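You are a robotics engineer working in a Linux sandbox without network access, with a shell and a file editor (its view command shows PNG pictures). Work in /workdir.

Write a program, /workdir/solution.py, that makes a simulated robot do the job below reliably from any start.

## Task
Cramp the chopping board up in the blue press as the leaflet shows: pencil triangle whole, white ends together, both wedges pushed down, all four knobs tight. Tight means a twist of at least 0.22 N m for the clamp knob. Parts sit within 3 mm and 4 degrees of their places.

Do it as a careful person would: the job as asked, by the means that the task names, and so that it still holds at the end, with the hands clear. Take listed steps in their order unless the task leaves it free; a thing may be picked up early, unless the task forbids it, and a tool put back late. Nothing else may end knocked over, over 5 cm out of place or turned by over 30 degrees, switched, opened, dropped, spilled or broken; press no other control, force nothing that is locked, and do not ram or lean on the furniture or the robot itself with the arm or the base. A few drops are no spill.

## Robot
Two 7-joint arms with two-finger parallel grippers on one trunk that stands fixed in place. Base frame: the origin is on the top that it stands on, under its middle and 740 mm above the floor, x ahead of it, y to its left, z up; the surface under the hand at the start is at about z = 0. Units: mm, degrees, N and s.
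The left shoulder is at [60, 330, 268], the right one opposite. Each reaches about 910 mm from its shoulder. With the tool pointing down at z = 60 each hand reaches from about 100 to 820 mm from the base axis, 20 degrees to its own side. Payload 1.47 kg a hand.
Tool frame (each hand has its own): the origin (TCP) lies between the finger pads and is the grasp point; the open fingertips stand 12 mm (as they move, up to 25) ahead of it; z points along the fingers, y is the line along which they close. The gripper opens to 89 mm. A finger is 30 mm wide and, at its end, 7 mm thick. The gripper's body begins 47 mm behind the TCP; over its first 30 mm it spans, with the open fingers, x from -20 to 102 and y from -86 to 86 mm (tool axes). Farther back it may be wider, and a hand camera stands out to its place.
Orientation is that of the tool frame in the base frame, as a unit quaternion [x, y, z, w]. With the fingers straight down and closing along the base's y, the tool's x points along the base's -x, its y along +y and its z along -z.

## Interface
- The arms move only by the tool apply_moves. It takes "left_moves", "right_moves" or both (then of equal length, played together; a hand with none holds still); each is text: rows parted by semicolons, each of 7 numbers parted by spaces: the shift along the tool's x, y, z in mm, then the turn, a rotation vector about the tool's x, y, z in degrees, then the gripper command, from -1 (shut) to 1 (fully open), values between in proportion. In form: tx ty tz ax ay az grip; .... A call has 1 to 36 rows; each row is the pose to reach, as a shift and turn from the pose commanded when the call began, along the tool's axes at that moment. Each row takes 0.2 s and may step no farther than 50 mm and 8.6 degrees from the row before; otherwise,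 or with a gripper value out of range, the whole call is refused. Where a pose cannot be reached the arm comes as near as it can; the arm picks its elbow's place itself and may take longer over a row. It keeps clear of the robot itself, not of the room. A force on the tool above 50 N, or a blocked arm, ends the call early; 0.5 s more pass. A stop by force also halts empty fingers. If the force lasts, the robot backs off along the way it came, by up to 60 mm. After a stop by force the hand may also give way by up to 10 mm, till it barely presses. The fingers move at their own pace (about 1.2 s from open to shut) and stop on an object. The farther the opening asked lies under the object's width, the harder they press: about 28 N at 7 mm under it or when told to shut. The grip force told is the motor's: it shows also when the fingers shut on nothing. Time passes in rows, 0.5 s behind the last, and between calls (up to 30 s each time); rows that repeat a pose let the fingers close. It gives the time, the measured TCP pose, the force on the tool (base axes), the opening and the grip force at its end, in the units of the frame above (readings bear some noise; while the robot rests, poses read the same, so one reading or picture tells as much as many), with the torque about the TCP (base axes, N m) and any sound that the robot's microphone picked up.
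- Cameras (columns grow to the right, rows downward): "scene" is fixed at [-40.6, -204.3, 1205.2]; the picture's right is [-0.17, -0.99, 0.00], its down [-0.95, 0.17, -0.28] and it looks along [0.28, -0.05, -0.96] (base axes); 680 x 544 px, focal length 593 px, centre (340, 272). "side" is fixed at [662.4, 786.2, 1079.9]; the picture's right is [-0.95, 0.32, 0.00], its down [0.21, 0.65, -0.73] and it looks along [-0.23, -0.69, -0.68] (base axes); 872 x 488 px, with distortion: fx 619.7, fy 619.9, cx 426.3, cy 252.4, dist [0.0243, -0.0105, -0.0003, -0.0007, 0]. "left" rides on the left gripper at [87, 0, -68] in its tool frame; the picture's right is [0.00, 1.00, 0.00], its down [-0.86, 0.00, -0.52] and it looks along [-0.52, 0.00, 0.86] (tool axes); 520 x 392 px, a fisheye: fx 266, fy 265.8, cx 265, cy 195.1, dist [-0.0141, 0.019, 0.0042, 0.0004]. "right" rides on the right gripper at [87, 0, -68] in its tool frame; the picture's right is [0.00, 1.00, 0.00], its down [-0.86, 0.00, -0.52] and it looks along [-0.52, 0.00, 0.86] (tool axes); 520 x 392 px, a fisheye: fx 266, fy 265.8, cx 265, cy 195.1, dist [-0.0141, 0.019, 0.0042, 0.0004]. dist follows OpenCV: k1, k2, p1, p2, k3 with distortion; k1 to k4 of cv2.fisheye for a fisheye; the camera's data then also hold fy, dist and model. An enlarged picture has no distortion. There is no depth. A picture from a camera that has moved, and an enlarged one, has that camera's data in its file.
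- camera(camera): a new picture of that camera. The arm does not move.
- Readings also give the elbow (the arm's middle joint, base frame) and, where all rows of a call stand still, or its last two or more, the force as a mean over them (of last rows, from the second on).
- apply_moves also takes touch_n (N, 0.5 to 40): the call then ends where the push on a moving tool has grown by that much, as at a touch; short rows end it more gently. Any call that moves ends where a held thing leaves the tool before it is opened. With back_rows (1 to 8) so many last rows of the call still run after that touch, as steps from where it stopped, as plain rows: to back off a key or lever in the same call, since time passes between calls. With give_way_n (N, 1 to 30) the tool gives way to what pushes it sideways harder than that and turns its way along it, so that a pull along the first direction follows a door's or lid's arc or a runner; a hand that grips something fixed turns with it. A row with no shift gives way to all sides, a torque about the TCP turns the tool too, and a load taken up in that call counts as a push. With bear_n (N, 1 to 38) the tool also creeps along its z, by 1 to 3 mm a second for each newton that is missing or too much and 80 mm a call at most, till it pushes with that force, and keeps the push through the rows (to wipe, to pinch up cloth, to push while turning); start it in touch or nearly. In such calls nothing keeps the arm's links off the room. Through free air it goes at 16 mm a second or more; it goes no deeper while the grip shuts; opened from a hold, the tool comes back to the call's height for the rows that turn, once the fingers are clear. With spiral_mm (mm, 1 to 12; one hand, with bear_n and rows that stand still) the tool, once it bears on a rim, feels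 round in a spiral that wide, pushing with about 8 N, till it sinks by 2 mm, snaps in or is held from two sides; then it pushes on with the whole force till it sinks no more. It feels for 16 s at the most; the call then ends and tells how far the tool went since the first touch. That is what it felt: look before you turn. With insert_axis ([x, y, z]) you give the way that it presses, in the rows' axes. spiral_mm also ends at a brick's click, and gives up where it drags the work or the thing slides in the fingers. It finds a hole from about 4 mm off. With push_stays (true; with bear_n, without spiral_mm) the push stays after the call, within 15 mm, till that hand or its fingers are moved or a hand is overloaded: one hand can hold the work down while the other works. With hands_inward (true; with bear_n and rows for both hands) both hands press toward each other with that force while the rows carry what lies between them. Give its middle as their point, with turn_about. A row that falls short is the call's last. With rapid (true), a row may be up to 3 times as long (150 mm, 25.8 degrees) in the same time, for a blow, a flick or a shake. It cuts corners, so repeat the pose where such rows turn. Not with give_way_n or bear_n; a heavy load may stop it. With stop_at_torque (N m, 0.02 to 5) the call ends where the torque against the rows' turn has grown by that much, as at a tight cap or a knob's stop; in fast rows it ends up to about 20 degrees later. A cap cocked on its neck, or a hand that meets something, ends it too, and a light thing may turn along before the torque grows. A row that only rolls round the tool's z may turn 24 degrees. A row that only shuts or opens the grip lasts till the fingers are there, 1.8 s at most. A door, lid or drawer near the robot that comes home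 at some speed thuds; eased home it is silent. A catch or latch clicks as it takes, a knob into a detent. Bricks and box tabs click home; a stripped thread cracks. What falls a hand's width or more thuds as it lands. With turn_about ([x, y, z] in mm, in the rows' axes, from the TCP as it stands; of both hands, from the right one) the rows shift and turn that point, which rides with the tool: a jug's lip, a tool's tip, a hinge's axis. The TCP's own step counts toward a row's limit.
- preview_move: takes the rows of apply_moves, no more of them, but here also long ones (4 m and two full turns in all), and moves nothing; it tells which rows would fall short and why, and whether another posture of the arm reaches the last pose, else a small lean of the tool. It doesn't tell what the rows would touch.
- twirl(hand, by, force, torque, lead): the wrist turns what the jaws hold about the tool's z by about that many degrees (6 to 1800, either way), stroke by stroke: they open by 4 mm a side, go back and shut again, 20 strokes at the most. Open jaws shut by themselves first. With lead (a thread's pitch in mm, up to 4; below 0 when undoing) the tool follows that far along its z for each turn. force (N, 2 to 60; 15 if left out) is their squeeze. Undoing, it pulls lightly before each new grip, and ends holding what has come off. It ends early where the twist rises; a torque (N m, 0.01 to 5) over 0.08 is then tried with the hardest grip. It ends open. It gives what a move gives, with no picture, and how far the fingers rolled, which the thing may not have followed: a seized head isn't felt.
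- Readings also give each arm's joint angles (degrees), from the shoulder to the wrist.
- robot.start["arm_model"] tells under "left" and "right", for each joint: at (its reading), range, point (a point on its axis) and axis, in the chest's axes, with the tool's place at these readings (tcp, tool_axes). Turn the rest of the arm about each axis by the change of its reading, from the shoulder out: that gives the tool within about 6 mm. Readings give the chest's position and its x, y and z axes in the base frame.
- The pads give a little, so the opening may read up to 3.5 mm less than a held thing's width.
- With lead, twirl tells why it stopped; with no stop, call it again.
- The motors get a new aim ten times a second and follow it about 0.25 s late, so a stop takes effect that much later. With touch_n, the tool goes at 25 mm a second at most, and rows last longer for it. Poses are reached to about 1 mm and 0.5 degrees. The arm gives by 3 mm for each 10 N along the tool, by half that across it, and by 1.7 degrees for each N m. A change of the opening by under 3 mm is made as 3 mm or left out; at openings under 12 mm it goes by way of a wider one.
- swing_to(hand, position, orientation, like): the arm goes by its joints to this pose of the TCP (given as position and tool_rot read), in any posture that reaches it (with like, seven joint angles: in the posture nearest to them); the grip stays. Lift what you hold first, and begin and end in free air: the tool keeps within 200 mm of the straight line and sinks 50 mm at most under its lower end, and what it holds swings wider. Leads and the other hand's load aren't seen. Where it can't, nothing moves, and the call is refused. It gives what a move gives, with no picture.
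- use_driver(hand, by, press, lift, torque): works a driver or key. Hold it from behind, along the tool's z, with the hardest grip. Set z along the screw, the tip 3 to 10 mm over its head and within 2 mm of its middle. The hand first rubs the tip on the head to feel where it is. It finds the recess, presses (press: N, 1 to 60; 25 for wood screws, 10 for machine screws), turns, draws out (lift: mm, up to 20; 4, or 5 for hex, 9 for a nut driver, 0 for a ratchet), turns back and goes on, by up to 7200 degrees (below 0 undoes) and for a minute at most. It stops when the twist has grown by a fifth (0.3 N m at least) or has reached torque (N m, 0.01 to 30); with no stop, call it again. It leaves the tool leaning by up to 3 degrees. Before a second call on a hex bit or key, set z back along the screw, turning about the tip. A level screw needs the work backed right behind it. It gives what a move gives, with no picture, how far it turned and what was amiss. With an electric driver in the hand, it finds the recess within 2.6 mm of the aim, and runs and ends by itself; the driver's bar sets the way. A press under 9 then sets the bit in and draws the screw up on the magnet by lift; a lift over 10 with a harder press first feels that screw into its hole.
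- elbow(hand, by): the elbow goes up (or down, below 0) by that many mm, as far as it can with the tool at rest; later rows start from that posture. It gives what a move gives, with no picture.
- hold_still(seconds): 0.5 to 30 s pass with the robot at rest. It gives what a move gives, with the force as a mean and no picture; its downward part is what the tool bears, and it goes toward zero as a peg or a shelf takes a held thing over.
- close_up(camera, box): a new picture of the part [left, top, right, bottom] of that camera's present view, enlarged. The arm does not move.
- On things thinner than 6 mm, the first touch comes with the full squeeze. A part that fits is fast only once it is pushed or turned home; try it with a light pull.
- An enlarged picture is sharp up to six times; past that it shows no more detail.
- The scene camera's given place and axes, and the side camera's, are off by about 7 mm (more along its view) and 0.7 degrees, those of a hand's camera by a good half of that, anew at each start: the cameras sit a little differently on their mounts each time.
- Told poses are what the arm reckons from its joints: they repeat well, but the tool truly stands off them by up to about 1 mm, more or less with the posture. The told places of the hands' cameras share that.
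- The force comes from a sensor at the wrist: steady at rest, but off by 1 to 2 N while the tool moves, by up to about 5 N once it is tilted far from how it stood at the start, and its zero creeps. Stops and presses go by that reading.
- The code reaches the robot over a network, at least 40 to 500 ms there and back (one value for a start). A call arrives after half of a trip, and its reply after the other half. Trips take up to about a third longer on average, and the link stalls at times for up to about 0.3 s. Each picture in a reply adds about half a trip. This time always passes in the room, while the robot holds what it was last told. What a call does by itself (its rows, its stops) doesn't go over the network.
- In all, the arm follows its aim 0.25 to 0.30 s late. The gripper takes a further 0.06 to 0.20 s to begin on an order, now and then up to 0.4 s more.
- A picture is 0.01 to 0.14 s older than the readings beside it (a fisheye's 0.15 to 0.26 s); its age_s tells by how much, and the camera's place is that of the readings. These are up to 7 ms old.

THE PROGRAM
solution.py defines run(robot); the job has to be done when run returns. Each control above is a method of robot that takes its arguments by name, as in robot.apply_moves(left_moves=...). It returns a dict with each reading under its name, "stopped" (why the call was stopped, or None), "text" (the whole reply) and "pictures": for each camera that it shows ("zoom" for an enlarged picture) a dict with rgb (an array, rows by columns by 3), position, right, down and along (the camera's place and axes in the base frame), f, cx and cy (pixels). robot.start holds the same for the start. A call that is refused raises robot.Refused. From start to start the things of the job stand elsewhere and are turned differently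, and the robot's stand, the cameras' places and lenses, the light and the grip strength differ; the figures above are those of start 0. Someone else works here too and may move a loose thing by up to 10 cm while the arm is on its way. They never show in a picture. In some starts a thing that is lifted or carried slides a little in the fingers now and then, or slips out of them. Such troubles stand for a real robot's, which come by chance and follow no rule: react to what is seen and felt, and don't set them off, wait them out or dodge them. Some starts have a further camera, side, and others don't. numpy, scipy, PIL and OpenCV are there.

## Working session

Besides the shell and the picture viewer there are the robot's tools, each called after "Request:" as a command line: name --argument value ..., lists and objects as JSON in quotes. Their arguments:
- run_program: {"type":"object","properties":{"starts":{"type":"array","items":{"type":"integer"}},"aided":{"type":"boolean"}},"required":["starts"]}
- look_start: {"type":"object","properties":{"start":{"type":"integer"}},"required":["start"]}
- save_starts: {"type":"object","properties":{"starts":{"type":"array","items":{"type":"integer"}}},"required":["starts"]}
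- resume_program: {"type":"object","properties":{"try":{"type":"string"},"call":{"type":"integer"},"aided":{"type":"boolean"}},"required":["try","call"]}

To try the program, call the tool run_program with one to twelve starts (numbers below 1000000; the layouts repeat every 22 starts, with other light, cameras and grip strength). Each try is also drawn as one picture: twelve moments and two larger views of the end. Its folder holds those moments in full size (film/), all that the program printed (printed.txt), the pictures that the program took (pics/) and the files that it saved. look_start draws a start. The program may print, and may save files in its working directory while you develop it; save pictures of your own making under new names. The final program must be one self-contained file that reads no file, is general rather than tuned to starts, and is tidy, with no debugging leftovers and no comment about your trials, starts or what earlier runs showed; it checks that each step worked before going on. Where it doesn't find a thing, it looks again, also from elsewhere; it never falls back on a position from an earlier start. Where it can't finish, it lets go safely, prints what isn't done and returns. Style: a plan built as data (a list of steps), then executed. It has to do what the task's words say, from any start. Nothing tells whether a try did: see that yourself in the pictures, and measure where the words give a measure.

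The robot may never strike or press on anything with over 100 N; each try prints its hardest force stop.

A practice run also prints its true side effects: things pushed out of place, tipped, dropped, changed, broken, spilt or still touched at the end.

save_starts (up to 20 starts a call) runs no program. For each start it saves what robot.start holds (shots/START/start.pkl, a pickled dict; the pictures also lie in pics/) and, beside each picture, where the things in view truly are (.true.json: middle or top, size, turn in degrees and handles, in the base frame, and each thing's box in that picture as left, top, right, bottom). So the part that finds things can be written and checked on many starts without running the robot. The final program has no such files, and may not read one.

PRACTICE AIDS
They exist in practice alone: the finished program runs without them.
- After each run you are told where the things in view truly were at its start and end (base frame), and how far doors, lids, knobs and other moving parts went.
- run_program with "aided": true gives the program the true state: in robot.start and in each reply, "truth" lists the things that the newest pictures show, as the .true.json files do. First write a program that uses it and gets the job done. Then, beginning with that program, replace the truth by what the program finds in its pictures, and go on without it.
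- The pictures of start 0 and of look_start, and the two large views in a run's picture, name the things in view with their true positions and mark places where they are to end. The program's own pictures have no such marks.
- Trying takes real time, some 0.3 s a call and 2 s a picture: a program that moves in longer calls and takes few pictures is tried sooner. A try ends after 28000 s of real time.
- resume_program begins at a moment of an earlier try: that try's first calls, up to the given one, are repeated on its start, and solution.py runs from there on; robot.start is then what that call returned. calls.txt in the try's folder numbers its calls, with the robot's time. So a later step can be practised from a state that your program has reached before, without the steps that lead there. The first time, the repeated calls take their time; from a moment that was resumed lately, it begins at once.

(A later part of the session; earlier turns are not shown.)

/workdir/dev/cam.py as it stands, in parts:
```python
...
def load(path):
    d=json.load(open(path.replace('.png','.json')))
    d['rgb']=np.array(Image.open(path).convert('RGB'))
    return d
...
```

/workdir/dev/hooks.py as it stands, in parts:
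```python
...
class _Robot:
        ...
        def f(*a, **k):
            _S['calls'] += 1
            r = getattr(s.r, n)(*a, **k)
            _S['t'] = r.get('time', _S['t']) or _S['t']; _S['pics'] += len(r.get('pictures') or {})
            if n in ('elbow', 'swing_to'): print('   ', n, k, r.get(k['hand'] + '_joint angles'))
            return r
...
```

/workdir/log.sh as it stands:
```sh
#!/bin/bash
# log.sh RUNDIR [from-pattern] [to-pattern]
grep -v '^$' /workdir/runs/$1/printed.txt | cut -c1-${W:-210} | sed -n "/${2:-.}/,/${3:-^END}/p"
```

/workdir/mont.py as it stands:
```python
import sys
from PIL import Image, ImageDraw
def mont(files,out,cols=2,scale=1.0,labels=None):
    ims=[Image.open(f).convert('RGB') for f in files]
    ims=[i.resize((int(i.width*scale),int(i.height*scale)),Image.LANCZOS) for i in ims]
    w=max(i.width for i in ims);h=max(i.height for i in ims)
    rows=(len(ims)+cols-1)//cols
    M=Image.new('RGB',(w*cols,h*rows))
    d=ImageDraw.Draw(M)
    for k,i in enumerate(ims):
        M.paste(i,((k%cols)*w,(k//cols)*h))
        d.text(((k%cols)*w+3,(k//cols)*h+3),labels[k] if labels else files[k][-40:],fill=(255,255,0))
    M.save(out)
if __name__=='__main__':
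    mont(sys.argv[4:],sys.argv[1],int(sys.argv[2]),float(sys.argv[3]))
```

```bash
cd /workdir; ls runs/016_start7; ./log.sh 016_start7 'drive the back' | grep -v 'look(\|lose(' | head -190
```

```text
calls.txt
film
film.png
pics
printed.txt
solution.py
states.txt
#242 t541 ===== 9 drive the back wedge {'x': 34} real590
#242 t541 >> fetch(wedge)
#244   travel(right (481.6,-200.0,136.3 y-42.6 t20.0)) -> None err[-0.4  0.3  0.1] q[ 55.  -2. -31. 139. -32.  39.  90.]
#245   locate(right wedge(524.7,-239.6,30.0 y137.4 t0.0) -42.56) -> True wedge(524.6,-239.3,30.0 y137.2 t0.0)
#245 t548 >> pick_up(right wedge(524.6,-239.3,30.0 y137.2 t0.0) G[5.9 (524.6,-239.3,67.1 y-42.8 t0.0) o50])
#246   travel(right (524.6,-239.3,97.1 y-42.8 t0.0)) -> None err[-0.1 -0.9  0.2] q[ 47.  14. -37. 126.  12.  44.  45.]
#247   grip(right 50.00) -> None | (524.4,-240.2,97.4 y-42.7 t0.3) f[-0.4  0.2 -0.1] m[-3 -7  1] w49.9
#248   feel(right (524.6,-239.3,67.1 y-42.8 t0.0) 5 5) -> False | (524.9,-238.9,66.6 y-43.1 t0.3) f[-0.4  0.2 -0.1] m[-2 -6  1] w49.9
#249   grip(right 0) -> None | (525.0,-238.9,66.7 y-43.1 t0.3) f[-0.4  0.3 -0.2] m[-4 -6  1] w29.9
#250   fetch(wedge) -> wedgeNone 
#251   travel(right (349.6,-413.0,142.3 y-90.0 t4.8)) -> None err[-0.5  0.1 -1. ] q[ 21. -33. -40. 156. -20.  53.  88.]
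       check_hold Fit[s0.82 seen0.51 [-1.1 -0.3  0.   0.3 -0. ]]
#252   check_hold(right) -> None hold(-0.9,-0.3,36.7 y-0.0 t0.3)[-0.  -0.3  0. ]
#254   feel(right (349.3,-409.7,89.4 y-90.1 t5.1) 4 2) -> True | (350.0,-410.4,98.0 y-89.9 t5.1) f[ 0.3 -0.3  0.1] m[6 0 2] w29.9 part(34.6,-137.3,61.5 y-89.9 t4.8)
#255   shift(right [-0.5  0.5 -2.5]) -> None | (350.0,-410.1,98.1 y-89.9 t4.9) f[-1.8 -2.2  4.9] m[-2  3  2] w29.9 part(34.6,-137.2,61.6 y-89.9 t4.6)
#256   shift(right [-0.9 -0.1 -2.5]) -> None | (350.0,-410.6,98.0 y-90.0 t5.1) f[-2.  -0.6 11. ] m[4 9 2] w29.9 part(34.6,-137.5,61.5 y-90.0 t4.8)
#257   shift(right [-1.   0.6 -2.5]) -> None | (350.0,-410.4,97.8 y-90.1 t4.9) f[-3.2 -2.  15.7] m[-1 13  2] w29.9 part(34.9,-137.4,61.3 y-90.0 t4.7)
#258   shift(right [-1.2  0.1 -2.5]) -> None | (350.1,-411.1,96.6 y-90.1 t4.8) f[-2.1 -2.7 17.8] m[-9  8  2] w29.9 part(35.2,-138.2,60.1 y-90.0 t4.5)
#259   shift(right [-1.   0.5 -2.5]) -> None | (349.7,-411.5,93.7 y-90.1 t4.8) f[ 0.  -2.8 15.7] m[-7  5  2] w29.9 part(34.8,-138.6,57.2 y-90.0 t4.5)
#260   shift(right [-0.3  0.7 -2.5]) -> None | (349.6,-411.2,92.0 y-90.1 t4.7) f[-2.4 -4.3 18.5] m[-14   5   1] w29.9 part(34.7,-138.4,55.5 y-90.0 t4.5)
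#261   shift(right [-0.8  0.2 -2.5]) -> None | (349.7,-411.1,90.2 y-90.1 t4.7) f[-0.7 -5.  18.4] m[-12   4   2] w29.9 part(34.8,-138.3,53.7 y-90.0 t4.5)
#262   shift(right [-0.5  0.  -1.4]) -> None | (349.6,-411.0,88.9 y-90.0 t4.8) f[ 1.2 -2.8 18.9] m[-8  0  2] w29.9 part(34.9,-138.2,52.4 y-90.0 t4.5)
#263   shift(right [ 5.8 -3.2  9.8]) -> None | (349.8,-411.1,88.8 y-90.1 t5.0) f[-0.6 -0.3  0.1] m[ -6 -29  -1] w29.9 part(34.8,-138.1,52.3 y-90.0 t4.8)
#264   grip(right 39.90) -> None | (349.9,-411.2,88.8 y-90.0 t5.1) f[-0.4  0.2  0.1] m[-4 -7  1] w40.0
#265 t578 ===== 10 drive the front wedge {'x': -34} real635
#265 t578 >> fetch(wedge)
#267   travel(right (549.8,-129.7,136.3 y112.1 t20.0)) -> None err[ 0.8  0.5 -0.3] q[ 133.  -50. -104.  108.  -33.   60.  -72.]
#268   locate(right wedge(527.8,-75.5,30.0 y-67.9 t0.0) 112.13) -> True wedge(527.6,-75.8,30.0 y-68.0 t0.0)
#268 t586 >> pick_up(right wedge(527.6,-75.8,30.0 y-68.0 t0.0) G[5.8 (527.6,-75.8,67.1 y112.0 t0.0) o50])
    elbow {'hand': 'right', 'by': 250} [170.3, -27.6, -137.7, 111.3, -24.3, 50.1, -66.7]
#270   travel(right (527.6,-75.8,97.1 y112.0 t0.0)) -> None err[-0.1  1.   0.4] q[ 170.  -28. -138.  111.  -24.   50.  -67.]
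#271   grip(right 50.00) -> None | (527.1,-76.4,97.0 y111.9 t0.4) f[-0.1  0.  -0.3] m[ 1 -3  1] w49.7
#272   feel(right (527.6,-75.8,67.1 y112.0 t0.0) 5 5) -> False | (527.8,-75.0,66.8 y112.0 t0.3) f[-0.4  0.2 -0.3] m[-2 -6  1] w49.7
#273   grip(right 0) -> None | (527.8,-74.9,66.8 y112.0 t0.3) f[-0.4  0.2 -0.1] m[-2 -9  1] w29.9
#274   fetch(wedge) -> wedgeNone 
    elbow {'hand': 'right', 'by': 250} [136.4, 44.1, -160.0, 165.7, 20.7, 60.8, 49.9]
#277   travel(right (281.6,-413.9,142.3 y-90.0 t4.8)) -> None err[-0.4  0.3 -0.1] q[ 136.   44. -160.  166.   21.   61.   50.]
       check_hold Fit[s0.93 seen0.51 [-1.  -0.3  0.1  0.  -0. ]]
#278   check_hold(right) -> None hold(-1.9,-0.3,36.9 y-0.0 t0.0)[ 0. -0.  0.]
#280   feel(right (281.3,-410.5,89.5 y-90.0 t4.8) 4 2) -> True | (282.0,-411.0,97.1 y-90.0 t4.9) f[0.2 0.8 0.4] m[5 4 1] w29.9 part(-33.4,-137.1,60.5 y-90.0 t4.9)
#281   shift(right [-0.5  0.3 -2.5]) -> None | (281.9,-411.0,97.1 y-90.0 t4.9) f[-0.1  0.5  4.2] m[6 3 1] w29.9 part(-33.4,-137.1,60.4 y-90.0 t4.8)
#282   shift(right [-0.5  0.3 -2.5]) -> None | (282.1,-411.0,96.3 y-90.0 t4.9) f[-1.9  1.   9.8] m[10  7  2] w29.9 part(-33.2,-137.1,59.6 y-90.0 t4.8)
#283   shift(right [-1.   0.4 -2.5]) -> None | (281.9,-410.8,94.5 y-89.9 t4.6) f[ 1.   1.4 10.2] m[11 -6  1] w29.9 part(-33.1,-137.1,57.8 y-89.9 t4.5)
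#284   shift(right [-0.2  0.3 -2.5]) -> None | (281.7,-410.6,92.3 y-89.9 t4.6) f[ 0.6  1.1 10.2] m[ 13 -10   1] w29.9 part(-33.3,-136.9,55.6 y-89.9 t4.5)
#285   shift(right [-0.2  0.1 -2.5]) -> None | (281.6,-410.3,90.1 y-89.9 t4.6) f[0.6 0.7 9.8] m[ 14 -11   1] w29.9 part(-33.4,-136.6,53.4 y-89.9 t4.5)
#286   shift(right [-0.1 -0.2 -1.4]) -> None | (281.6,-410.7,88.2 y-90.1 t4.7) f[0.6 1.5 9.7] m[12  0  1] w29.9 part(-33.4,-136.9,51.5 y-90.0 t4.7)
#287   shift(right [ 2. -1.  5.]) -> None | (281.6,-410.8,88.1 y-89.9 t4.8) f[ 1.3  3.3 -0.4] m[ 13 -21   3] w29.9 part(-33.5,-137.0,51.4 y-89.9 t4.8)
#288   grip(right 39.90) -> None | (281.0,-411.9,88.2 y-89.9 t4.8) f[-0.2  0.1 -0.4] m[-2 -4  1] w40.0
#289 t623 ===== 11 push both wedges down {} real687
#289 t623 >> push_down(wedge(281.6,-405.4,50.9 y-90.0 t4.8))
#290   travel(right (281.6,-407.9,130.3 y-90.0 t0.0)) -> None err[ 0.8 -0.6 -0.4] q[ 131.   49. -148.  168.   28.   59.   49.]
#291   grip(right 0) -> None | (282.3,-408.5,129.8 y-90.1 t0.3) f[-0.7  0.1 -0.3] m[ -1 -11   0] w0.0
#292   feel(right (281.6,-407.9,97.3 y-90.0 t0.0) 2 1.50) -> True | (281.8,-407.6,106.9 y-90.0 t0.3) f[-0.7  0.4  0.5] m[-3 -6  1] w0.0
#293   shift(right [-0.2 -0.2 -2.5]) -> None | (282.1,-408.1,106.8 y-90.0 t0.3) f[-1.8  0.2  6.7] m[ 2 -3  2] w0.0
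#294   shift(right [-0.6  0.1 -2.5]) -> None | (282.5,-408.0,106.7 y-89.9 t0.3) f[-3.1  1.2 11.1] m[3 3 6] w0.0
#295   shift(right [-1.1  0.2 -2.4]) -> None | (282.4,-408.1,106.6 y-89.8 t0.6) f[-1.5  2.9 14.7] m[ 9 -2  0] w0.0
#296   shift(right [-0.7  0.7 -2.3]) -> None | (282.5,-407.3,105.5 y-89.8 t0.7) f[-1.   1.4 15.7] m[13 -3  2] w0.0
#297   shift(right [-0.7 -0.2 -1.4]) -> None | (282.5,-407.3,105.2 y-89.8 t0.6) f[-1.8  3.1 18.4] m[16 -1 -2] w0.0
#298   shift(right [-0.9  0.1 -1.4]) -> None | (282.3,-407.3,104.6 y-89.8 t0.9) f[-0.6  5.1 20.2] m[26 -8 -4] w0.0
#299   shift(right [ 4.7 -0.5 10.2]) -> None | (281.2,-408.0,104.7 y-90.0 t0.3) f[-0.2  0.3  0.7] m[ 0 -2  1] w0.0
#300   push_down(wedge(281.6,-405.4,50.9 y-90.0 t4.8)) -> -0.59 
#300 t639 >> push_down(wedge(349.6,-405.4,50.9 y-90.0 t4.8))
#301   travel(right (349.6,-407.9,130.3 y-90.0 t0.0)) -> None err[ 0.2  0.9 -0.7] q[ 126.   32. -140.  158.   26.   51.   55.]
#302   grip(right 0) -> None | (349.8,-407.0,129.5 y-90.2 t0.3) f[-0.4  0.1 -0.5] m[-1 -7  0] w0.0
#303   feel(right (349.6,-407.9,97.3 y-90.0 t0.0) 2 1.50) -> True | (349.8,-407.6,115.2 y-90.0 t0.2) f[-0.2  0.3  0.6] m[0 0 1] w0.0
#304   shift(right [-0.2 -0.2 -2.5]) -> None | (350.0,-407.7,115.2 y-90.0 t0.2) f[-2.   0.5  5. ] m[2 4 1] w0.0
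#305   shift(right [-0.7 -0.1 -2.5]) -> None | (350.0,-408.0,115.1 y-90.0 t0.1) f[-3.   3.2 11.6] m[9 7 0] w0.0
#306   shift(right [-0.9  0.6 -2.5]) -> None | (350.0,-407.8,115.1 y-90.0 t0.0) f[-4.   1.4 15.7] m[4 9 2] w0.0
#307   shift(right [-1.1  0.1 -2.5]) -> None | (350.1,-407.7,115.0 y-89.8 t0.1) f[-5.   1.2 21.9] m[ 7 14  4] w0.0
#308   shift(right [-1.3  0.  -2.5]) -> None | (350.1,-407.8,114.9 y-89.8 t0.4) f[-2.6  2.4 24.8] m[11  8  4] w0.0
#309   shift(right [-0.8  0.3 -2.5]) -> None | (350.2,-407.7,114.7 y-89.8 t0.6) f[-3.7  3.  31.1] m[13 13  4] w0.0
#310   shift(right [-1.1  0.4 -2.5]) -> None | (350.6,-407.7,114.5 y-89.8 t0.7) f[-4.   3.4 35.1] m[14 12 -4] w0.0
#311   shift(right [-1.5  0.5 -2.5]) -> None | (350.6,-407.6,114.1 y-89.8 t1.1) f[-1.4  5.  37.4] m[16  7 -7] w0.0
#312   shift(right [-1.   0.7 -2.5]) -> None | (350.4,-405.8,111.7 y-89.8 t1.1) f[-0.5  5.  37.5] m[ 19   1 -15] w0.0
#313   shift(right [-0.6 -0.5 -2.5]) -> None | (350.1,-405.8,110.9 y-89.8 t1.2) f[-1.1  7.3 41.3] m[ 23   0 -17] w0.0
#314   shift(right [ 9.4 -0.  20.7]) -> None | (349.8,-405.5,111.0 y-89.8 t0.3) f[0.6 0.2 0.1] m[-4  0  0] w0.0
#315   push_down(wedge(349.6,-405.4,50.9 y-90.0 t4.8)) -> 5.71 
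!!TROUBLE a wedge does not go down
#315 t658 >> recover()
#316 t660 ===== 11 push both wedges down {} real754
#316 t660 >> push_down(wedge(281.6,-405.4,50.9 y-90.0 t4.8))
#317   travel(right (281.6,-407.9,130.3 y-90.0 t0.0)) -> None err[ 0.4  0.6 -0.2] q[ 132.   49. -148.  168.   28.   59.   49.]
#318   grip(right 0) -> None | (282.0,-407.3,130.0 y-89.8 t0.1) f[-0.1 -0.3 -0.2] m[ 4 -2  1] w0.0
#319   feel(right (281.6,-407.9,97.3 y-90.0 t0.0) 2 1.50) -> True | (281.3,-407.7,104.7 y-89.8 t0.2) f[-0.6  1.1  1.1] m[-2 -6  0] w0.0
#320   shift(right [ 0.2 -0.1 -1.4]) -> None | (281.4,-407.9,104.6 y-89.8 t0.1) f[-1.2  0.4  2.7] m[-2 -3  0] w0.0
#321   shift(right [-0.1 -0.1  1.3]) -> None | (281.4,-407.8,104.7 y-89.8 t0.2) f[-0.2  0.4  0. ] m[-5 -3  0] w0.0
#322   push_down(wedge(281.6,-405.4,50.9 y-90.0 t4.8)) -> -0.59 
#322 t670 >> push_down(wedge(349.6,-405.4,50.9 y-90.0 t4.8))
#323   travel(right (349.6,-407.9,130.3 y-90.0 t0.0)) -> None err[-0.2 -0.7 -0.1] q[ 125.   33. -139.  157.   27.   52.   54.]
#324   grip(right 0) -> None | (349.3,-408.6,130.3 y-90.5 t0.2) f[-0.1 -0.1  0. ] m[ 1 -3  1] w0.0
#325   feel(right (349.6,-407.9,97.3 y-90.0 t0.0) 2 1.50) -> True | (349.5,-408.1,111.4 y-90.0 t0.2) f[-0.1  0.3  0. ] m[ 0 -2  1] w0.0
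#326   shift(right [ 0.1  0.1 -2.5]) -> None | (349.6,-408.3,111.3 y-90.0 t0.2) f[-2.1  0.9  4.7] m[4 3 0] w0.0
#327   shift(right [-0.4  0.4 -2.5]) -> None | (349.8,-408.1,111.2 y-89.9 t0.2) f[-6.7 -0.1 12.8] m[ 6 13  7] w0.0
#328   shift(right [-1.5  0.  -2.5]) -> None | (349.8,-408.0,111.2 y-89.9 t0.2) f[-4.3  1.2 15.6] m[12  9  2] w0.0
#329   shift(right [-1.   0.2 -2.5]) -> None | (349.8,-408.0,111.1 y-89.9 t0.3) f[-5.4  2.  22. ] m[14 12  4] w0.0
#330   shift(right [-1.2  0.4 -2.5]) -> None | (350.0,-407.7,110.9 y-89.8 t0.3) f[-5.2  2.1 25.6] m[17 13  6] w0.0
#331   shift(right [-1.3  0.2 -2.5]) -> None | (349.9,-407.6,110.3 y-89.8 t0.7) f[-3.   3.1 28.6] m[22 11  5] w0.0
#332   shift(right [-0.8  0.3 -2.5]) -> None | (349.9,-406.9,108.4 y-89.8 t0.8) f[-3.2  5.6 31.5] m[30  8 -2] w0.0
#333   shift(right [-0.8  0.3 -2.5]) -> None | (349.9,-406.2,106.9 y-89.8 t0.9) f[-3.   6.4 33.5] m[27  4 -4] w0.0
#334   shift(right [-0.8  0.  -2.5]) -> None | (349.7,-405.6,106.1 y-89.9 t1.0) f[-2.2  8.  35.7] m[ 35   1 -10] w0.0
#335   shift(right [-0.5 -0.1 -1.8]) -> None | (349.9,-405.2,104.4 y-89.9 t1.0) f[-2.3  9.4 36.7] m[ 38   6 -13] w0.0
#336   shift(right [ 8.7  0.9 17.3]) -> None | (349.9,-405.0,104.6 y-90.0 t0.1) f[-0.1  0.3  0.1] m[-1 -1  1] w0.0
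#337   push_down(wedge(349.6,-405.4,50.9 y-90.0 t4.8)) -> -0.69 
#337 t690 >> push_down(wedge(281.6,-405.4,50.9 y-90.0 t4.8))
#338   travel(right (281.6,-407.9,130.3 y-90.0 t0.0)) -> None err[0.2 0.3 0.7] q[ 130.   50. -147.  168.   29.   60.   48.]
#339   grip(right 0) -> None | (282.0,-407.6,131.1 y-90.0 t0.1) f[-0.3  0.   0. ] m[-1 -5  1] w0.0
#340   feel(right (281.6,-407.9,97.3 y-90.0 t0.0) 2 1.50) -> True | (282.0,-407.8,104.7 y-90.0 t0.1) f[-0.2  0.1  0. ] m[ 0 -4  0] w0.0
#341   shift(right [-0.3 -0.1 -1.4]) -> None | (281.2,-408.3,104.7 y-90.0 t0.1) f[-1.4  0.7  3.1] m[ 2 -4  1] w0.0
#342   shift(right [ 0.   0.4 -1.4]) -> None | (281.3,-408.3,104.7 y-89.9 t0.2) f[-3.6  1.2  8.4] m[11  2  1] w0.0
#343   shift(right [-0.5  0.5 -1.4]) -> None | (281.5,-407.9,104.6 y-89.9 t0.0) f[-3.  -1.8  9.5] m[-1  5  3] w0.0
#344   shift(right [ 0.3 -1.   4.1]) -> None | (280.1,-408.5,104.7 y-90.0 t0.1) f[-0.4  0.5  0.5] m[-4 -1  0] w0.0
#345   push_down(wedge(281.6,-405.4,50.9 y-90.0 t4.8)) -> -0.59 
#345 t704 >> push_down(wedge(349.6,-405.4,50.9 y-90.0 t4.8))
#346   travel(right (349.6,-407.9,130.3 y-90.0 t0.0)) -> None err[ 0.6  0.  -0.8] q[ 123.   33. -137.  157.   29.   52.   53.]
#347   grip(right 0) -> None | (350.0,-407.9,129.6 y-90.0 t0.1) f[-0.4  0.4 -0.5] m[-6 -7  0] w0.0
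#348   feel(right (349.6,-407.9,97.3 y-90.0 t0.0) 2 1.50) -> True | (349.3,-407.3,104.5 y-90.0 t0.1) f[-0.1  1.   1. ] m[-2 -6  0] w0.0
#349   shift(right [0. 0. 0.]) -> None | (349.2,-407.3,104.5 y-90.0 t0.1) f[-0.2  0.4 -0.2] m[-5 -5  0] w0.0
#350   push_down(wedge(349.6,-405.4,50.9 y-90.0 t4.8)) -> -0.79 
#350 t714 ===== 12 put on the back bar {'x': 75.0, 'pitch': 0} real825
#350 t714 >> fetch(bar pitch=0)
#351   travel(right (300.9,-674.0,360.0 y-55.0 t0.0)) -> None err[-1.3  0.1  1.3] q[  90.   14. -150.  107.    7.   84.   -6.]
    swing_to {'hand': 'right', 'position': [300.90210326743943, -674.0438586013765, 360.0], 'orientation': [0.8870108331782217, -0.4617486132350339, -2.827394806045067e-17, 5.4313748883036805e-17], 'like': [-55
#353   travel(right (512.5,-785.7,267.3 y-26.2 t20.0)) -> None err[ 0.1 -0.4  0.3] q[-48.  19.   1.  93.   8.  50. -25.]
#354   locate(right bar(565.0,-811.6,11.0 y153.8 t0.0) -26.23) -> True bar(565.2,-811.0,11.0 y153.7 t0.0)
#354 t724 >> pick_up(right bar(565.2,-811.0,11.0 y153.7 t0.0) G[6.0 (565.2,-811.0,33.2 y-26.3 t0.0) o48])
#355   travel(right (565.2,-811.0,63.2 y-26.3 t0.0)) -> None err[0.3 0.6 0.3] q[-43.  58.  -1.  55.   2.  66. -18.]
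#356   grip(right 48.00) -> None | (565.5,-810.4,63.7 y-26.3 t0.3) f[-0.2  0.3 -0.3] m[-5 -5 -1] w47.6
#357   feel(right (565.2,-811.0,33.2 y-26.3 t0.0) 5 5) -> False | (564.6,-811.1,33.0 y-26.2 t0.2) f[-0.1  0.1 -0.4] m[-2 -4  0] w47.6
#358   grip(right 0) -> None | (564.5,-811.2,33.1 y-26.2 t0.4) f[-0.6 -0.2 -0.5] m[ -8 -22  -5] w28.1
#359   fetch(bar pitch=0) -> barNone 
#361   travel(right (390.7,-268.4,148.1 y-90.0 t0.0)) -> None err[ 0.1 -0.1  0.5] q[ -1. -20.  12. 151.   5.  49.  96.]
#363   feel(right (390.7,-268.4,79.1 y-90.0 t0.0) 5 2.50) -> True | (390.7,-268.5,114.0 y-90.2 t0.3) f[-0.4  0.1 -1.9] m[-3 -8  0] w28.1 part(74.9,-0.0,91.9 y-90.1 t0.3)
#365   feel(right (390.7,-266.4,79.1 y-90.0 t0.0) 5 2.50) -> True | (391.2,-266.0,114.0 y-90.0 t0.2) f[-0.7  0.2  0.1] m[28  1 13] w28.1 part(75.6,2.4,91.9 y-90.0 t0.2)
#367   feel(right (390.7,-270.4,79.1 y-90.0 t0.0) 5 2.50) -> True | (391.0,-270.6,83.1 y-90.0 t0.3) f[-0.4  0.2 -2.2] m[-3 -6  0] w28.1 part(75.4,-2.2,61.0 y-90.0 t0.3)
#368   grip(right 38.10) -> None | (391.2,-270.5,82.9 y-90.0 t0.3) f[-0.1  0.2 -0.6] m[-3 -3  0] w38.5
#370   travel(right (332.2,-268.9,210.3 y-0.0 t20.0)) -> None err[0.4 0.3 0.3] q[ 18. -58.  -2. 169.  -9.  50.  22.]
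       inspect Fit[s0.97 seen1.00 [ 1.4 -0.9  0. ]]
       inspect Fit[s0.97 seen1.00 [ 5.4 -0.9  0. ]]
       inspect Fit[s0.26 seen1.00 [-1.6 -0.4 -0.1]]
#371   inspect(bar(391.1,-271.2,61.0 y-90.0 t0.3) (75.0,0.0,61.0 y-90.0 t0.0)) -> (0.9,1.4,0.0 y0.0 t0.0) 
#371 t759 ===== 13 put on the front bar {'x': -75.0, 'pitch': 25} real865
#371 t759 >> fetch(bar pitch=25)
#372   travel(right (445.6,216.3,267.3 y73.3 t20.0)) -> None err[ 0.6 -0.1 -0.6] q[ 50.  24.   4.  84.   7.  53. -23.]
#373   locate(right bar(462.4,272.4,11.0 y163.3 t0.0) -16.71) -> True bar(457.2,274.9,11.0 y163.4 t0.0)
#373 t764 >> pick_up(right bar(457.2,274.9,11.0 y163.4 t0.0) G[5.9 (447.0,278.0,34.1 y-16.6 t25.0) o48])
#374   travel(right (447.0,278.0,64.1 y-16.6 t25.0)) -> None err[0.5 0.  0.2] q[ 75.  62. -21.  55.  -7.  61.  85.]
#375   grip(right 48.00) -> None | (447.6,278.0,64.5 y-16.6 t25.0) f[ 0.1  0.2 -0.4] m[-4 -4 -3] w48.4
#376   feel(right (447.0,278.0,34.1 y-16.6 t25.0) 5 5) -> False | (447.4,278.6,34.0 y-16.6 t25.0) f[ 0.   0.1 -0.3] m[-2 -4 -1] w48.4
#377   grip(right 0) -> None | (447.5,278.4,33.9 y-16.7 t25.0) f[ 0.1 -0.3 -0.2] m[-3 -7 -2] w28.1
#378   fetch(bar pitch=25) -> barNone 
#380   travel(right (240.7,-258.6,148.9 y-90.0 t25.0)) -> None err[ 0.3 -0.1  0.2] q[ 75. -45. -31. 162. -35.  84. 158.]
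#382   feel(right (240.7,-258.6,79.9 y-90.0 t25.0) 5 2.50) -> True | (240.7,-259.0,114.2 y-90.3 t25.0) f[-0.2 -0.4 -1.6] m[-4  2  1] w28.1 part(-74.9,-0.4,91.3 y-90.1 t0.4)
#384   feel(right (240.7,-256.6,79.9 y-90.0 t25.0) 5 2.50) -> True | (240.8,-256.0,115.3 y-90.1 t25.2) f[ 0.1  0.7 -0.6] m[-11  -4  -1] w28.1 part(-75.0,2.5,92.4 y-90.2 t0.2)
#386   feel(right (240.7,-260.6,79.9 y-90.0 t25.0) 5 2.50) -> True | (240.7,-260.2,83.8 y-89.8 t25.1) f[ 0.   0.2 -0.3] m[-4  2  2] w28.1 part(-74.9,-1.7,60.9 y-89.8 t0.1)
#387   grip(right 38.10) -> None | (240.7,-260.2,83.8 y-89.8 t25.1) f[ 0.1  0.  -0.6] m[-4  0 -1] w38.5
#390   travel(right (240.6,-327.4,210.3 y90.0 t20.0)) -> None err[-0.  -0.1 -0.5] q[  54. -104.  -48.  161.  -38.  102.  -46.]
       inspect Fit[s1.00 seen0.84 [ 0.5 -1.1  0.1]]
       inspect Fit[s1.00 seen0.84 [ 4.5 -1.1  0.1]]
       inspect Fit[s0.43 seen0.84 [ 2.4 -1.1 -0.3]]
#391   inspect(bar(240.7,-270.5,60.9 y-89.8 t0.1) (-75.0,0.0,61.0 y-90.0 t0.0)) -> (1.1,0.5,0.0 y0.1 t0.0) 
#391 t805 ===== 14 screw on a knob {'x': 75.0, 'y': 172.0} real908
#391 t805 >> fetch(knob)
#392   travel(right (406.9,-530.9,136.3 y-35.0 t20.0)) -> None err[ 0.8 -0.2  0.7] q[ 45. -55. -74. 150. -77.  56.  58.]
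#393   locate(right knob(454.8,-564.4,15.0 y-5.0 t0.0) -34.98) -> True knob(454.4,-565.2,15.0 y-5.0 t0.0)
#393 t810 >> pick_up(right knob(454.4,-565.2,15.0 y-5.0 t0.0) G[6.0 (454.4,-565.2,40.7 y-35.0 t0.0) o54])
    elbow {'hand': 'right', 'by': 250} [106.3, -16.9, -136.9, 129.8, -18.5, 39.1, 17.5]
#395   travel(right (454.4,-565.2,70.7 y-35.0 t0.0)) -> None err[0.  0.1 0.2] q[ 106.  -17. -137.  130.  -18.   39.   18.]
#396   grip(right 54.40) -> None | (454.0,-565.1,70.5 y-34.9 t0.1) f[-0.2  0.1 -0.5] m[-1 -5 -1] w54.1
#397   feel(right (454.4,-565.2,40.7 y-35.0 t0.0) 5 5) -> False | (454.4,-564.4,41.1 y-34.9 t0.1) f[-0.3  0.  -0.2] m[ 0 -6  0] w54.1
#398   grip(right 0) -> None | (454.4,-564.5,41.1 y-34.9 t0.1) f[-0.2  0.   0.1] m[ 1 -4  0] w34.3
#399   fetch(knob) -> knobNone 
#401   travel(right (391.2,-96.9,148.1 y-174.8 t0.0)) -> None err[ 0.7 -0.1  0.3] q[ 149.   14. -116.  137.   17.   50. -163.]
       check_hold Fit[s0.66 seen0.65 [-1.4  0.1  0.3  1.   0. ]]
       check_hold Fit[s0.46 seen0.62 [ 2.2  0.1  0.7  0.4 -0. ]]
       check_hold Fit[s0.68 seen0.65 [ 4.2  0.2  1.5  0.4 -0. ]]
       check_hold Fit[s0.43 seen0.72 [ 2.6  0.1  1.   0.4 -0. ]]
       check_hold Fit[s0.61 seen0.68 [-2.5  0.   1.   1.9 -0. ]]
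       check_hold Fit[s0.74 seen0.67 [ 0.8  0.1 -1.  -1.4 -0. ]]
       check_hold Fit[s0.54 seen0.69 [ 2.6  0.1  0.2 -0.9 -0. ]]
       check_hold Fit[s0.43 seen0.65 [-0.9  0.1  1.1  0.4 -0. ]]
       check_hold Fit[s0.66 seen0.65 [-1.4  0.1  0.3  1.   0. ]]
       check_hold Fit[s0.44 seen0.66 [ 1.   0.1 -1.6 -3.   0. ]]
       check_hold Fit[s0.28 seen0.64 [-1.7 -0.1 -0.3 -0.2 -0. ]]
       check_hold Fit[s0.74 seen0.67 [-5.3  0.1 -2.  -1.   0. ]]
       check_hold Fit[s0.50 seen0.69 [-3.2  0.1 -1.1 -0.7  0. ]]
       check_hold Fit[s0.32 seen0.57 [-1.5 -0.  -2.8 -1.4 -0. ]]
       check_hold Fit[s0.40 seen0.61 [-1.5 -0.  -0.6 -0.2 -0. ]]
       check_hold Fit[s0.41 seen0.66 [-4.6  0.  -2.7 -1.9  0. ]]
       check_hold Fit[s0.34 seen0.62 [ 0.  -0.   0.4  0.4 -0. ]]
       check_hold Fit[s0.36 seen0.66 [ 2.3 -0.1  1.   0.9 -0. ]]
```

```bash
cd /workdir && grep -n '!!' runs/016_start*/printed.txt; ./log.sh 016_start4 'lay stave 5' 'search' | head -40;  ./log.sh 016_start0 'drive the front' 'search' | head -40
```

```text
runs/016_start0/printed.txt:354:!!TROUBLE the wedge slipped out of the fingers
runs/016_start0/printed.txt:392:!!TROUBLE the wedge is not to be found
runs/016_start0/printed.txt:422:!!TROUBLE the wedge is not to be found
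runs/016_start4/printed.txt:228:!!TROUBLE the stave 5 slipped out of the fingers
runs/016_start4/printed.txt:259:!!TROUBLE the stave 5 is not to be found
runs/016_start4/printed.txt:289:!!TROUBLE the stave 5 is not to be found
runs/016_start7/printed.txt:397:!!TROUBLE a wedge does not go down
runs/016_start7/printed.txt:541:!!TROUBLE the knob does not take to the thread
runs/016_start7/printed.txt:603:!!TROUBLE the knob does not take to the thread
runs/016_start7/printed.txt:664:!!TROUBLE the knob does not take to the thread
#166 t367 ===== 6 lay stave 5 {'name': 'stave 5', 'y': np.float64(-54.0), 'depth': 13, 'gap': 16.5} real384
#166 t367 >> fetch(stave 5 depth=13)
#169   travel(right (224.4,-696.7,136.3 y165.3 t20.0)) -> None err[0.  0.  0.1] q[-45.   5. -14. 126. -14.  64. 143.]
#170   look(right) ->  pic31
#170   locate(right stave 5(167.8,-681.8,10.0 y165.3 t0.0) 165.25) -> True stave 5(167.4,-682.0,10.0 y165.4 t0.0)
#170 t378 >> pick_up(right stave 5(167.4,-682.0,10.0 y165.4 t0.0) G[5.8 (148.1,-676.9,31.6 y165.4 t0.0) o56])
#171   travel(right (148.1,-676.9,61.6 y165.4 t0.0)) -> None err[-0.8  0.4  0.6] q[-51.  -3. -25. 152.  -3.  31. 121.]
#172   grip(right 56.00) -> None | (147.4,-676.6,62.3 y165.4 t0.3) f[ 0.4 -0.2  0.6] m[6 7 2] w56.0
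#173   feel(right (148.1,-676.9,31.6 y165.4 t0.0) 5 5) -> False | (148.7,-677.0,30.9 y165.4 t0.4) f[ 0.4 -0.2  0.7] m[6 7 2] w56.0
#174   grip(right 0) -> None | (148.7,-677.1,31.1 y165.4 t0.5) f[0.3 0.5 1.6] m[15 25 -4] w36.0
#174   lose(stave 5(167.4,-682.0,10.0 y165.4 t0.0)) -> None 
#175   fetch(stave 5 depth=13) -> stave 5None 
#175 t386 >> lower_onto_rails((0.0,-54.0,40.0 y0.0 t0.0) 16.50 0)
#177   travel(right (329.5,-339.4,131.3 y0.1 t0.0)) -> None err[-0.4  0.  -0.4] q[  6. -34.  -9. 164.  -6.  50.   3.]
#178   look(right) ->  pic32
       check_hold Fit[s0.99 seen0.48 [-0.4 -0.4 -0.4  0.1 -0. ]]
#178   check_hold(right) -> None hold(-19.6,-0.4,20.9 y-0.0 t0.1)[ 0.  -0.1  0. ]
!!TROUBLE the stave 5 slipped out of the fingers
#179 t396 >> recover()
#180 t398 ===== 6 lay stave 5 {'name': 'stave 5', 'y': np.float64(-54.0), 'depth': 13, 'gap': 16.5} real414
#180 t398 >> fetch(stave 5 depth=13)
#180 t398 >> search(stave 5None)
#209 t453 ===== 6 lay stave 5 {'name': 'stave 5', 'y': np.float64(-54.0), 'depth': 13, 'gap': 16.5} real470
#209 t453 >> fetch(stave 5 depth=13)
#209 t453 >> search(stave 5None)
Not done: lay stave 5; lay stave 6; lay the second strip; drive the back wedge; drive the front wedge; push both wedges down; put on the back bar; put on the front bar; screw on a knob; screw on a knob; screw o
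END calls 238 pics 54 t516.7 real528
#271 t579 ===== 10 drive the front wedge {'x': -34} real604
#271 t579 >> fetch(wedge)
#273   travel(right (346.9,208.3,136.3 y108.8 t20.0)) -> None err[ 0.4 -0.4 -0.5] q[ 51.  24.   8. 105.  19.  40. -65.]
#274   look(right) ->  pic42
#274   locate(right wedge(328.0,263.7,30.0 y18.8 t0.0) 18.81) -> True wedge(327.1,262.9,30.0 y19.7 t0.0)
#274 t587 >> pick_up(right wedge(327.1,262.9,30.0 y19.7 t0.0) G[5.9 (327.1,262.9,67.1 y19.7 t0.0) o50])
#275   travel(right (327.1,262.9,97.1 y19.7 t0.0)) -> None err[-0.6 -0.5 -0.2] q[ 76.  44. -14.  76.  11.  61.  40.]
#276   grip(right 50.00) -> None | (326.6,262.4,97.1 y19.8 t0.2) f[ 0.  -0.3  0.5] m[ 5 -1 -1] w49.9
#277   feel(right (327.1,262.9,67.1 y19.7 t0.0) 5 5) -> False | (327.5,262.9,67.3 y19.8 t0.2) f[-0.1 -0.6  0.7] m[ 9 -2  0] w49.9
#278   grip(right 0) -> None | (327.5,263.2,67.6 y19.8 t0.2) f[-0.5 -0.3  0.4] m[ 4 -7 -1] w30.1
#278   lose(wedge(327.1,262.9,30.0 y19.7 t0.0)) -> None 
#279   fetch(wedge) -> wedgeNone 
!!TROUBLE the wedge slipped out of the fingers
#281 t604 >> recover()
#281 t604 ===== 10 drive the front wedge {'x': -34} real628
#281 t604 >> fetch(wedge)
#281 t604 >> search(wedgeNone)
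#314 t667 ===== 10 drive the front wedge {'x': -34} real688
#314 t667 >> fetch(wedge)
#314 t667 >> search(wedgeNone)
Not done: drive the front wedge; push both wedges down; put on the back bar; put on the front bar; screw on a knob; screw on a knob; screw on a knob; screw on a knob; tighten a knob; tighten a knob; tighten a k
END calls 343 pics 66 t729.8 real744
```

```bash
cd /workdir && ./log.sh 016_start0 'lay the second' 'drive the front' | grep -v 'look(\|lose(\|travel\|grip' | cut -c1-190;  ./log.sh 016_start7 'lay the second' 'drive the back' | grep 'shove\|inspect(\|feel' | cut -c1-190; ./log.sh 016_start7 'screw on' 'recover' | grep -v 'look(\|lose(\|Fit' | tail -22
```

```text
#219 t490 ===== 8 lay the second strip {'name': 'strip', 'y': -122, 'depth': 6.5, 'gap': 1, 'floor': 51, 'shoves': (76, -76)} real517
#219 t490 >> fetch(strip depth=6.50)
#221   locate(right strip(437.2,-165.4,9.0 y70.4 t0.0) 70.39) -> True strip(436.8,-166.1,9.0 y70.4 t0.0)
#221 t493 >> pick_up(right strip(436.8,-166.1,9.0 y70.4 t0.0) G[5.9 (440.1,-156.7,36.8 y70.4 t0.0) o36])
#224   feel(right (440.1,-156.7,36.8 y70.4 t0.0) 5 5) -> False | (439.9,-156.3,37.1 y70.7 t0.1) f[0.  0.  0.4] m[ 0  0 -1] w35.5
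#226   fetch(strip depth=6.50) -> stripNone 
#226 t501 >> lower_onto_rails((0.0,-122.0,39.0 y0.0 t0.0) 1 51)
       check_hold Fit[s0.84 seen0.45 [ 1.2  0.4  1.4 -0.9  0.2]]
#228   check_hold(right) -> None hold(-9.3,0.4,29.5 y0.2 t0.9)[ 0.   0.9 -0.2]
#230   feel(right (273.5,-396.6,76.3 y0.1 t0.9) 3) -> False | (274.0,-396.5,76.0 y-0.1 t0.8) f[-0.2 -0.3  0.3] m[ 5 -3 -1] w16.0 part(0.5,-125.8,46.4 y-0.2 t0.1)
#231   feel(right (273.5,-393.6,76.3 y0.1 t0.9) 3 1.50) -> False | (273.6,-394.3,76.0 y0.5 t0.8) f[-0.1 -0.4  0. ] m[ 6 -3 -1] w16.0 part(0.1,-123.7,46.4 y0.3 t0.1)
#233 t512 >> shove(strip(264.7,-394.8,46.4 y0.3 t0.1) (0.0,-122.0,39.0 y0.0 t0.0) 10 76)
#237   feel(right (340.7,-377.8,66.5 y-0.1 t12.0) 4) -> False | (340.7,-377.4,65.9 y-0.2 t11.9) f[-0.1 -0.2  0.7] m[ 0 -3  0] w80.0
#238   feel(right (340.7,-360.3,66.5 y-0.1 t12.0) 5 2) -> True | (340.9,-363.1,66.4 y0.2 t11.9) f[ 0.  -2.4  0. ] m[-1  1 -3] w80.3
#239   shove(strip(264.7,-394.8,46.4 y0.3 t0.1) (0.0,-122.0,39.0 y0.0 t0.0) 10 76) -> -2.13 
#239 t523 >> shove(strip(264.7,-390.9,39.0 y-0.1 t0.0) (0.0,-122.0,39.0 y0.0 t0.0) 10 -76)
#243   feel(right (188.7,-377.6,66.5 y-0.1 t12.0) 4) -> False | (188.9,-377.9,66.7 y0.2 t12.1) f[-0.1  0.1  0.6] m[-3 -3  0] w80.0
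#244   feel(right (188.7,-360.1,66.5 y-0.1 t12.0) 5 2) -> False | (189.4,-372.5,67.9 y0.0 t12.2) f[-0.1 -0.4  0.5] m[ 3 -4 -1] w80.0
#245   shove(strip(264.7,-390.9,39.0 y-0.1 t0.0) (0.0,-122.0,39.0 y0.0 t0.0) 10 -76) -> 7.36 
       inspect Fit[s0.99 seen1.00 [0.9 0.  0.1]]
       inspect Fit[s0.99 seen1.00 [0.9 4.  0.1]]
       inspect Fit[s0.55 seen1.00 [ 0.5 -7.4  0.1]]
#248   inspect(strip(264.7,-400.4,39.0 y-0.1 t0.0) (0.0,-122.0,39.0 y0.0 t0.0)) -> (0.9,0.0,0.0 y0.1 t0.0) 
#248 t542 ===== 9 drive the back wedge {'x': 34} real562
#248 t542 >> fetch(wedge)
#250   locate(right wedge(589.3,12.0,30.0 y20.5 t0.0) 20.46) -> True wedge(588.7,11.3,30.0 y20.9 t0.0)
#250 t547 >> pick_up(right wedge(588.7,11.3,30.0 y20.9 t0.0) G[3.5 (588.7,11.3,67.1 y20.9 t0.0) o37])
    elbow {'hand': 'right', 'by': 250} [174.2, -55.0, -120.8, 81.0, -48.2, 71.1, 37.0]
#254   feel(right (588.7,11.3,67.1 y20.9 t0.0) 5 5) -> False | (588.5,11.2,67.2 y21.0 t0.2) f[-0.3 -0.4  0.7] m[ 7 -6  0] w36.8
#256   fetch(wedge) -> wedgeNone 
    elbow {'hand': 'right', 'by': 250} [-6.3, -39.1, -17.4, 163.9, -7.8, 55.7, 74.9]
       check_hold Fit[s0.99 seen0.52 [ 0.4  0.2  1.2 -0.   0. ]]
#260   check_hold(right) -> None hold(0.6,0.2,38.3 y0.0 t0.0)[ 0.  0. -0.]
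#262   feel(right (298.8,-410.4,91.1 y-90.1 t4.7) 4 2) -> True | (299.2,-410.2,99.5 y-89.8 t4.9) f[0.5 1.4 0.5] m[ 3 -2 -1] w30.1 part(34.4,-136.4,61.3 y-89.7 t4.9)
#263   shift(right [-0.3 -0.1 -2.5]) -> None | (299.2,-410.7,99.5 y-89.8 t5.1) f[-1.4  3.7  6.3] m[22  4 -4] w30.1 part(34.3,-136.8,61.3 y-89.7 t5.1)
#264   shift(right [-0.6  0.7 -2.5]) -> None | (299.3,-410.7,98.5 y-89.8 t4.9) f[-1.8  3.1 10.1] m[25  6 -4] w30.1 part(34.5,-136.9,60.3 y-89.7 t5.0)
#265   shift(right [-0.8  0.6 -2.5]) -> None | (299.3,-410.3,96.8 y-89.7 t4.9) f[-0.2  3.  11. ] m[21  1 -5] w30.1 part(34.7,-136.5,58.6 y-89.7 t4.9)
#266   shift(right [-0.5  0.3 -2.5]) -> None | (299.2,-409.9,95.0 y-89.7 t4.9) f[ 1.1  4.  11.7] m[24 -5 -8] w30.1 part(34.7,-136.1,56.8 y-89.7 t4.9)
#267   shift(right [-0.1  0.2 -2.5]) -> None | (299.2,-409.7,92.9 y-89.7 t4.9) f[ 1.   4.4 11.9] m[22 -3 -8] w30.1 part(34.7,-135.9,54.7 y-89.7 t4.9)
#268   shift(right [-0.2  0.1 -1.8]) -> None | (298.9,-409.2,91.2 y-89.7 t4.9) f[ 0.8  4.4 12.1] m[19 -3 -8] w30.1 part(34.4,-135.4,53.0 y-89.7 t4.9)
#269   shift(right [ 2.2 -0.8  6. ]) -> None | (299.0,-409.3,91.1 y-89.7 t5.0) f[1.  3.6 1. ] m[ 17 -20  -9] w30.1 part(34.4,-135.4,52.9 y-89.7 t5.1)
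#271 t579 ===== 10 drive the front wedge {'x': -34} real604
#214 t488 ===== 8 lay the second strip {'name': 'strip', 'y': -122, 'depth': 6.5, 'gap': 1, 'floor': 51, 'shoves': (76, -76)} real537
#219   feel(right (471.4,-122.3,37.8 y90.7 t0.0) 5 5) -> False | (471.5,-122.4,37.4 y90.8 t0.2) f[-0.1  0.2 -0.2] m[-3 -1  1] w28.3
#225   feel(right (340.7,-395.3,76.3 y-0.1 t0.2) 3) -> False | (340.8,-395.2,76.3 y-0.2 t0.3) f[-0.4  0.4 -0.4] m[-5 -7  1] w16.1 part(0.0,-125.9,48.4 y-0.1 t0.1)
#226   feel(right (340.7,-392.3,76.3 y-0.1 t0.2) 3 1.50) -> False | (340.9,-392.3,76.6 y0.2 t0.3) f[-0.4 -0.9  0. ] m[-8 -7 -9] w16.1 part(0.2,-123.0,48.6 y0.3 t0.4)
#228 t515 >> shove(strip(315.8,-391.9,48.6 y0.3 t0.4) (0.0,-122.0,39.0 y0.0 t0.0) 10 76)
#232   feel(right (391.6,-375.6,66.5 y-0.0 t12.0) 4) -> False | (391.4,-375.3,65.8 y-0.1 t12.2) f[-0.1  0.2  0.1] m[-3 -2  1] w80.1
#233   feel(right (391.6,-358.1,66.5 y-0.0 t12.0) 5 2) -> True | (391.4,-363.2,66.0 y-0.2 t12.3) f[-0.8 -1.7 -0.4] m[-7 -7  1] w80.3
#234   shove(strip(315.8,-391.9,48.6 y0.3 t0.4) (0.0,-122.0,39.0 y0.0 t0.0) 10 76) -> 0.02 
#234 t526 >> shove(strip(315.6,-390.9,39.0 y-0.0 t0.0) (0.0,-122.0,39.0 y0.0 t0.0) 10 -76)
#238   feel(right (239.6,-375.5,66.5 y-0.0 t12.0) 4) -> False | (240.1,-375.5,65.6 y-0.5 t11.9) f[-0.3  0.3  0. ] m[-4 -5  1] w80.1
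#239   feel(right (239.6,-358.0,66.5 y-0.0 t12.0) 5 2) -> True | (239.6,-363.2,66.5 y-0.0 t11.9) f[-0.8 -1.9 -0.9] m[-9 -8 -1] w80.3
#240   shove(strip(315.6,-390.9,39.0 y-0.0 t0.0) (0.0,-122.0,39.0 y0.0 t0.0) 10 -76) -> 0.27 
#242   inspect(strip(315.6,-391.2,39.0 y-0.0 t0.0) (0.0,-122.0,39.0 y0.0 t0.0)) -> (1.5,0.2,0.0 y-0.0 t0.0) 
#512   bear(right 4) -> False | (386.0,-96.6,122.3 y-175.0 t1.1) f[-1.2  0.4  5.5] m[ 1 -5  1] w34.8 part(75.8,173.1,91.9 y-174.9 t0.1)
#515   feel(right (388.5,-102.3,128.4 y-115.2 t1.0) 7 1) -> False | (387.8,-103.0,126.1 y-115.2 t1.2) f[-0.6  0.4 -0.3] m[ -5 -10   0] w34.8 part(74.1,171.2,95.7 y-115.1 t0.3)
#518   travel(right (386.7,-97.7,135.4 y-174.8 t1.1)) -> None err[ 0.2 -0.1  0.2] q[  58.   -5.  -22.  139.   -2.   47. -148.]
#519   feel(right (386.7,-97.7,118.4 y-174.8 t1.1) 3 1.50) -> True | (387.0,-97.6,122.3 y-175.0 t1.0) f[-0.8  0.1  0.5] m[ -2 -11   1] w34.8 part(76.9,172.1,91.9 y-174.9 t0.1)
#520   bear(right 4) -> False | (387.3,-97.5,122.3 y-174.8 t0.9) f[-1.   0.7  4. ] m[ 2 -6  1] w34.8 part(77.2,172.3,92.0 y-174.8 t0.2)
#523   feel(right (390.5,-102.2,128.4 y-114.5 t0.8) 7 1) -> False | (389.4,-102.5,125.2 y-114.6 t1.0) f[-0.3 -0.1 -0.3] m[ 2 -6  0] w34.8 part(75.8,171.8,94.8 y-114.6 t0.1)
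#526   travel(right (383.7,-97.7,135.4 y-174.8 t1.1)) -> None err[-0.2 -0.1  0.1] q[  62.   -6.  -26.  139.   -3.   48. -147.]
#527   feel(right (383.7,-97.7,118.4 y-174.8 t1.1) 3 1.50) -> True | (383.8,-96.8,122.3 y-174.8 t1.1) f[-0.4  0.2  0.5] m[ 0 -8  1] w34.8 part(73.6,172.9,91.9 y-174.8 t0.1)
#528   bear(right 4) -> False | (384.2,-96.5,122.3 y-174.8 t1.0) f[-1.5 -0.6  4.5] m[-4 -6 -1] w34.8 part(74.1,173.2,91.9 y-174.8 t0.2)
#531   feel(right (386.4,-101.7,128.0 y-114.9 t1.0) 7 1) -> False | (386.0,-103.0,125.9 y-115.0 t1.1) f[-0.4  0.2 -0.6] m[-1 -6  0] w34.8 part(72.5,171.2,95.5 y-115.0 t0.2)
#534   travel(right (385.2,-96.2,135.4 y-174.8 t1.1)) -> None err[ 0.1 -0.6  0. ] q[  68.   -6.  -32.  139.   -4.   47. -147.]
#535   feel(right (385.2,-96.2,118.4 y-174.8 t1.1) 3 1.50) -> True | (385.8,-95.6,122.3 y-174.6 t1.0) f[-0.4  0.1  0.4] m[ 2 -9  1] w34.8 part(75.7,174.0,91.9 y-174.6 t0.1)
#536   bear(right 4) -> False | (385.8,-95.1,122.3 y-174.6 t1.0) f[-1.4  0.2  4. ] m[  5 -10   1] w34.8 part(75.7,174.5,91.9 y-174.6 t0.1)
#539   feel(right (388.5,-101.1,128.1 y-114.8 t0.8) 7 1) -> False | (388.1,-101.4,126.0 y-115.3 t1.0) f[-0.7  0.  -0.3] m[  2 -11   0] w34.8 part(74.5,172.8,95.6 y-115.3 t0.1)
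#542   travel(right (385.2,-99.2,135.4 y-174.8 t1.1)) -> None err[-0.5 -0.3  0.7] q[  72.   -6.  -37.  139.   -5.   47. -146.]
#543   feel(right (385.2,-99.2,118.4 y-174.8 t1.1) 3 1.50) -> True | (385.7,-98.4,122.1 y-174.8 t1.2) f[-0.6 -0.1  0.4] m[ 0 -9  1] w34.8 part(75.5,171.2,91.7 y-174.8 t0.1)
#544   bear(right 4) -> False | (386.1,-98.0,122.1 y-174.8 t1.1) f[-1.4 -0.6  4.4] m[-3 -6  0] w34.8 part(75.9,171.7,91.7 y-174.8 t0.1)
#547   feel(right (389.0,-103.6,128.1 y-115.0 t1.1) 7 1) -> False | (388.1,-104.1,125.8 y-114.7 t1.2) f[-0.3  0.4 -0.3] m[-4 -4  0] w34.8 part(74.5,170.1,95.4 y-114.7 t0.1)
!!TROUBLE the knob does not take to the thread
#547 t1295 >> recover()
Not done: screw on a knob; screw on a knob; screw on a knob; screw on a knob; tighten a knob; tighten a knob; tighten a knob; tighten a knob; tighten a knob; tighten a knob; tighten a knob; tighten a knob; take
END calls 554 pics 53 t1312.9 real1514
```

```bash
cd /workdir && python3 - <<'E'
import glob,os,json
r='016_start7'
fs=sorted(glob.glob(f'runs/{r}/pics/*.png'),key=lambda f:int(os.path.basename(f).split('_')[0]))
print([(os.path.basename(f)[:-4],json.load(open(f[:-3]+'json'))['position']) for f in fs[-12:]])
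os.system('python3 mont.py v/m.png 3 1.2 '+' '.join(fs[-9:-3]))
E
./log.sh 016_start7 'screw on' | grep 'check_hold(\|pick_up'
```

```text
[('310_right', [529.9, -74.8, 229.4]), ('320_right', [282.0, -504.8, 202.4]), ('400_right', [565.2, -810.4, 361.5]), ('418_right', [391.9, -267.5, 304.0]), ('420_right', [464.2, 272.5, 360.0]), ('439_right', [241.5, -269.0, 303.2]), ('441_right', [456.3, -563.3, 230.5]), ('450_right', [306.5, -104.1, 216.6]), ('499_right', [450.4, -574.3, 229.9]), ('508_right', [305.4, -104.6, 216.5]), ('555_right', [450.7, -573.1, 230.3]), ('564_right', [305.4, -103.7, 214.6])]
#393 t810 >> pick_up(right knob(454.4,-565.2,15.0 y-5.0 t0.0) G[6.0 (454.4,-565.2,40.7 y-35.0 t0.0) o54])
#402   check_hold(right) -> None hold(-5.2,0.1,30.1 y0.0 t1.0)[ 0.  1. -0.]
#448 t978 >> pick_up(right knob(455.3,-574.5,15.0 y-0.0 t0.0) G[6.0 (455.3,-574.5,40.7 y-30.0 t0.0) o54])
#456   check_hold(right) -> None hold(-6.1,0.2,29.5 y-0.0 t1.1)[-0.   1.1  0. ]
#501 t1146 >> pick_up(right knob(455.8,-573.6,15.0 y-0.0 t0.0) G[6.0 (455.8,-573.6,40.7 y-30.0 t0.0) o54])
#509   check_hold(right) -> None hold(-6.3,0.2,30.2 y0.0 t1.1)[-0.   1.1 -0. ]
```

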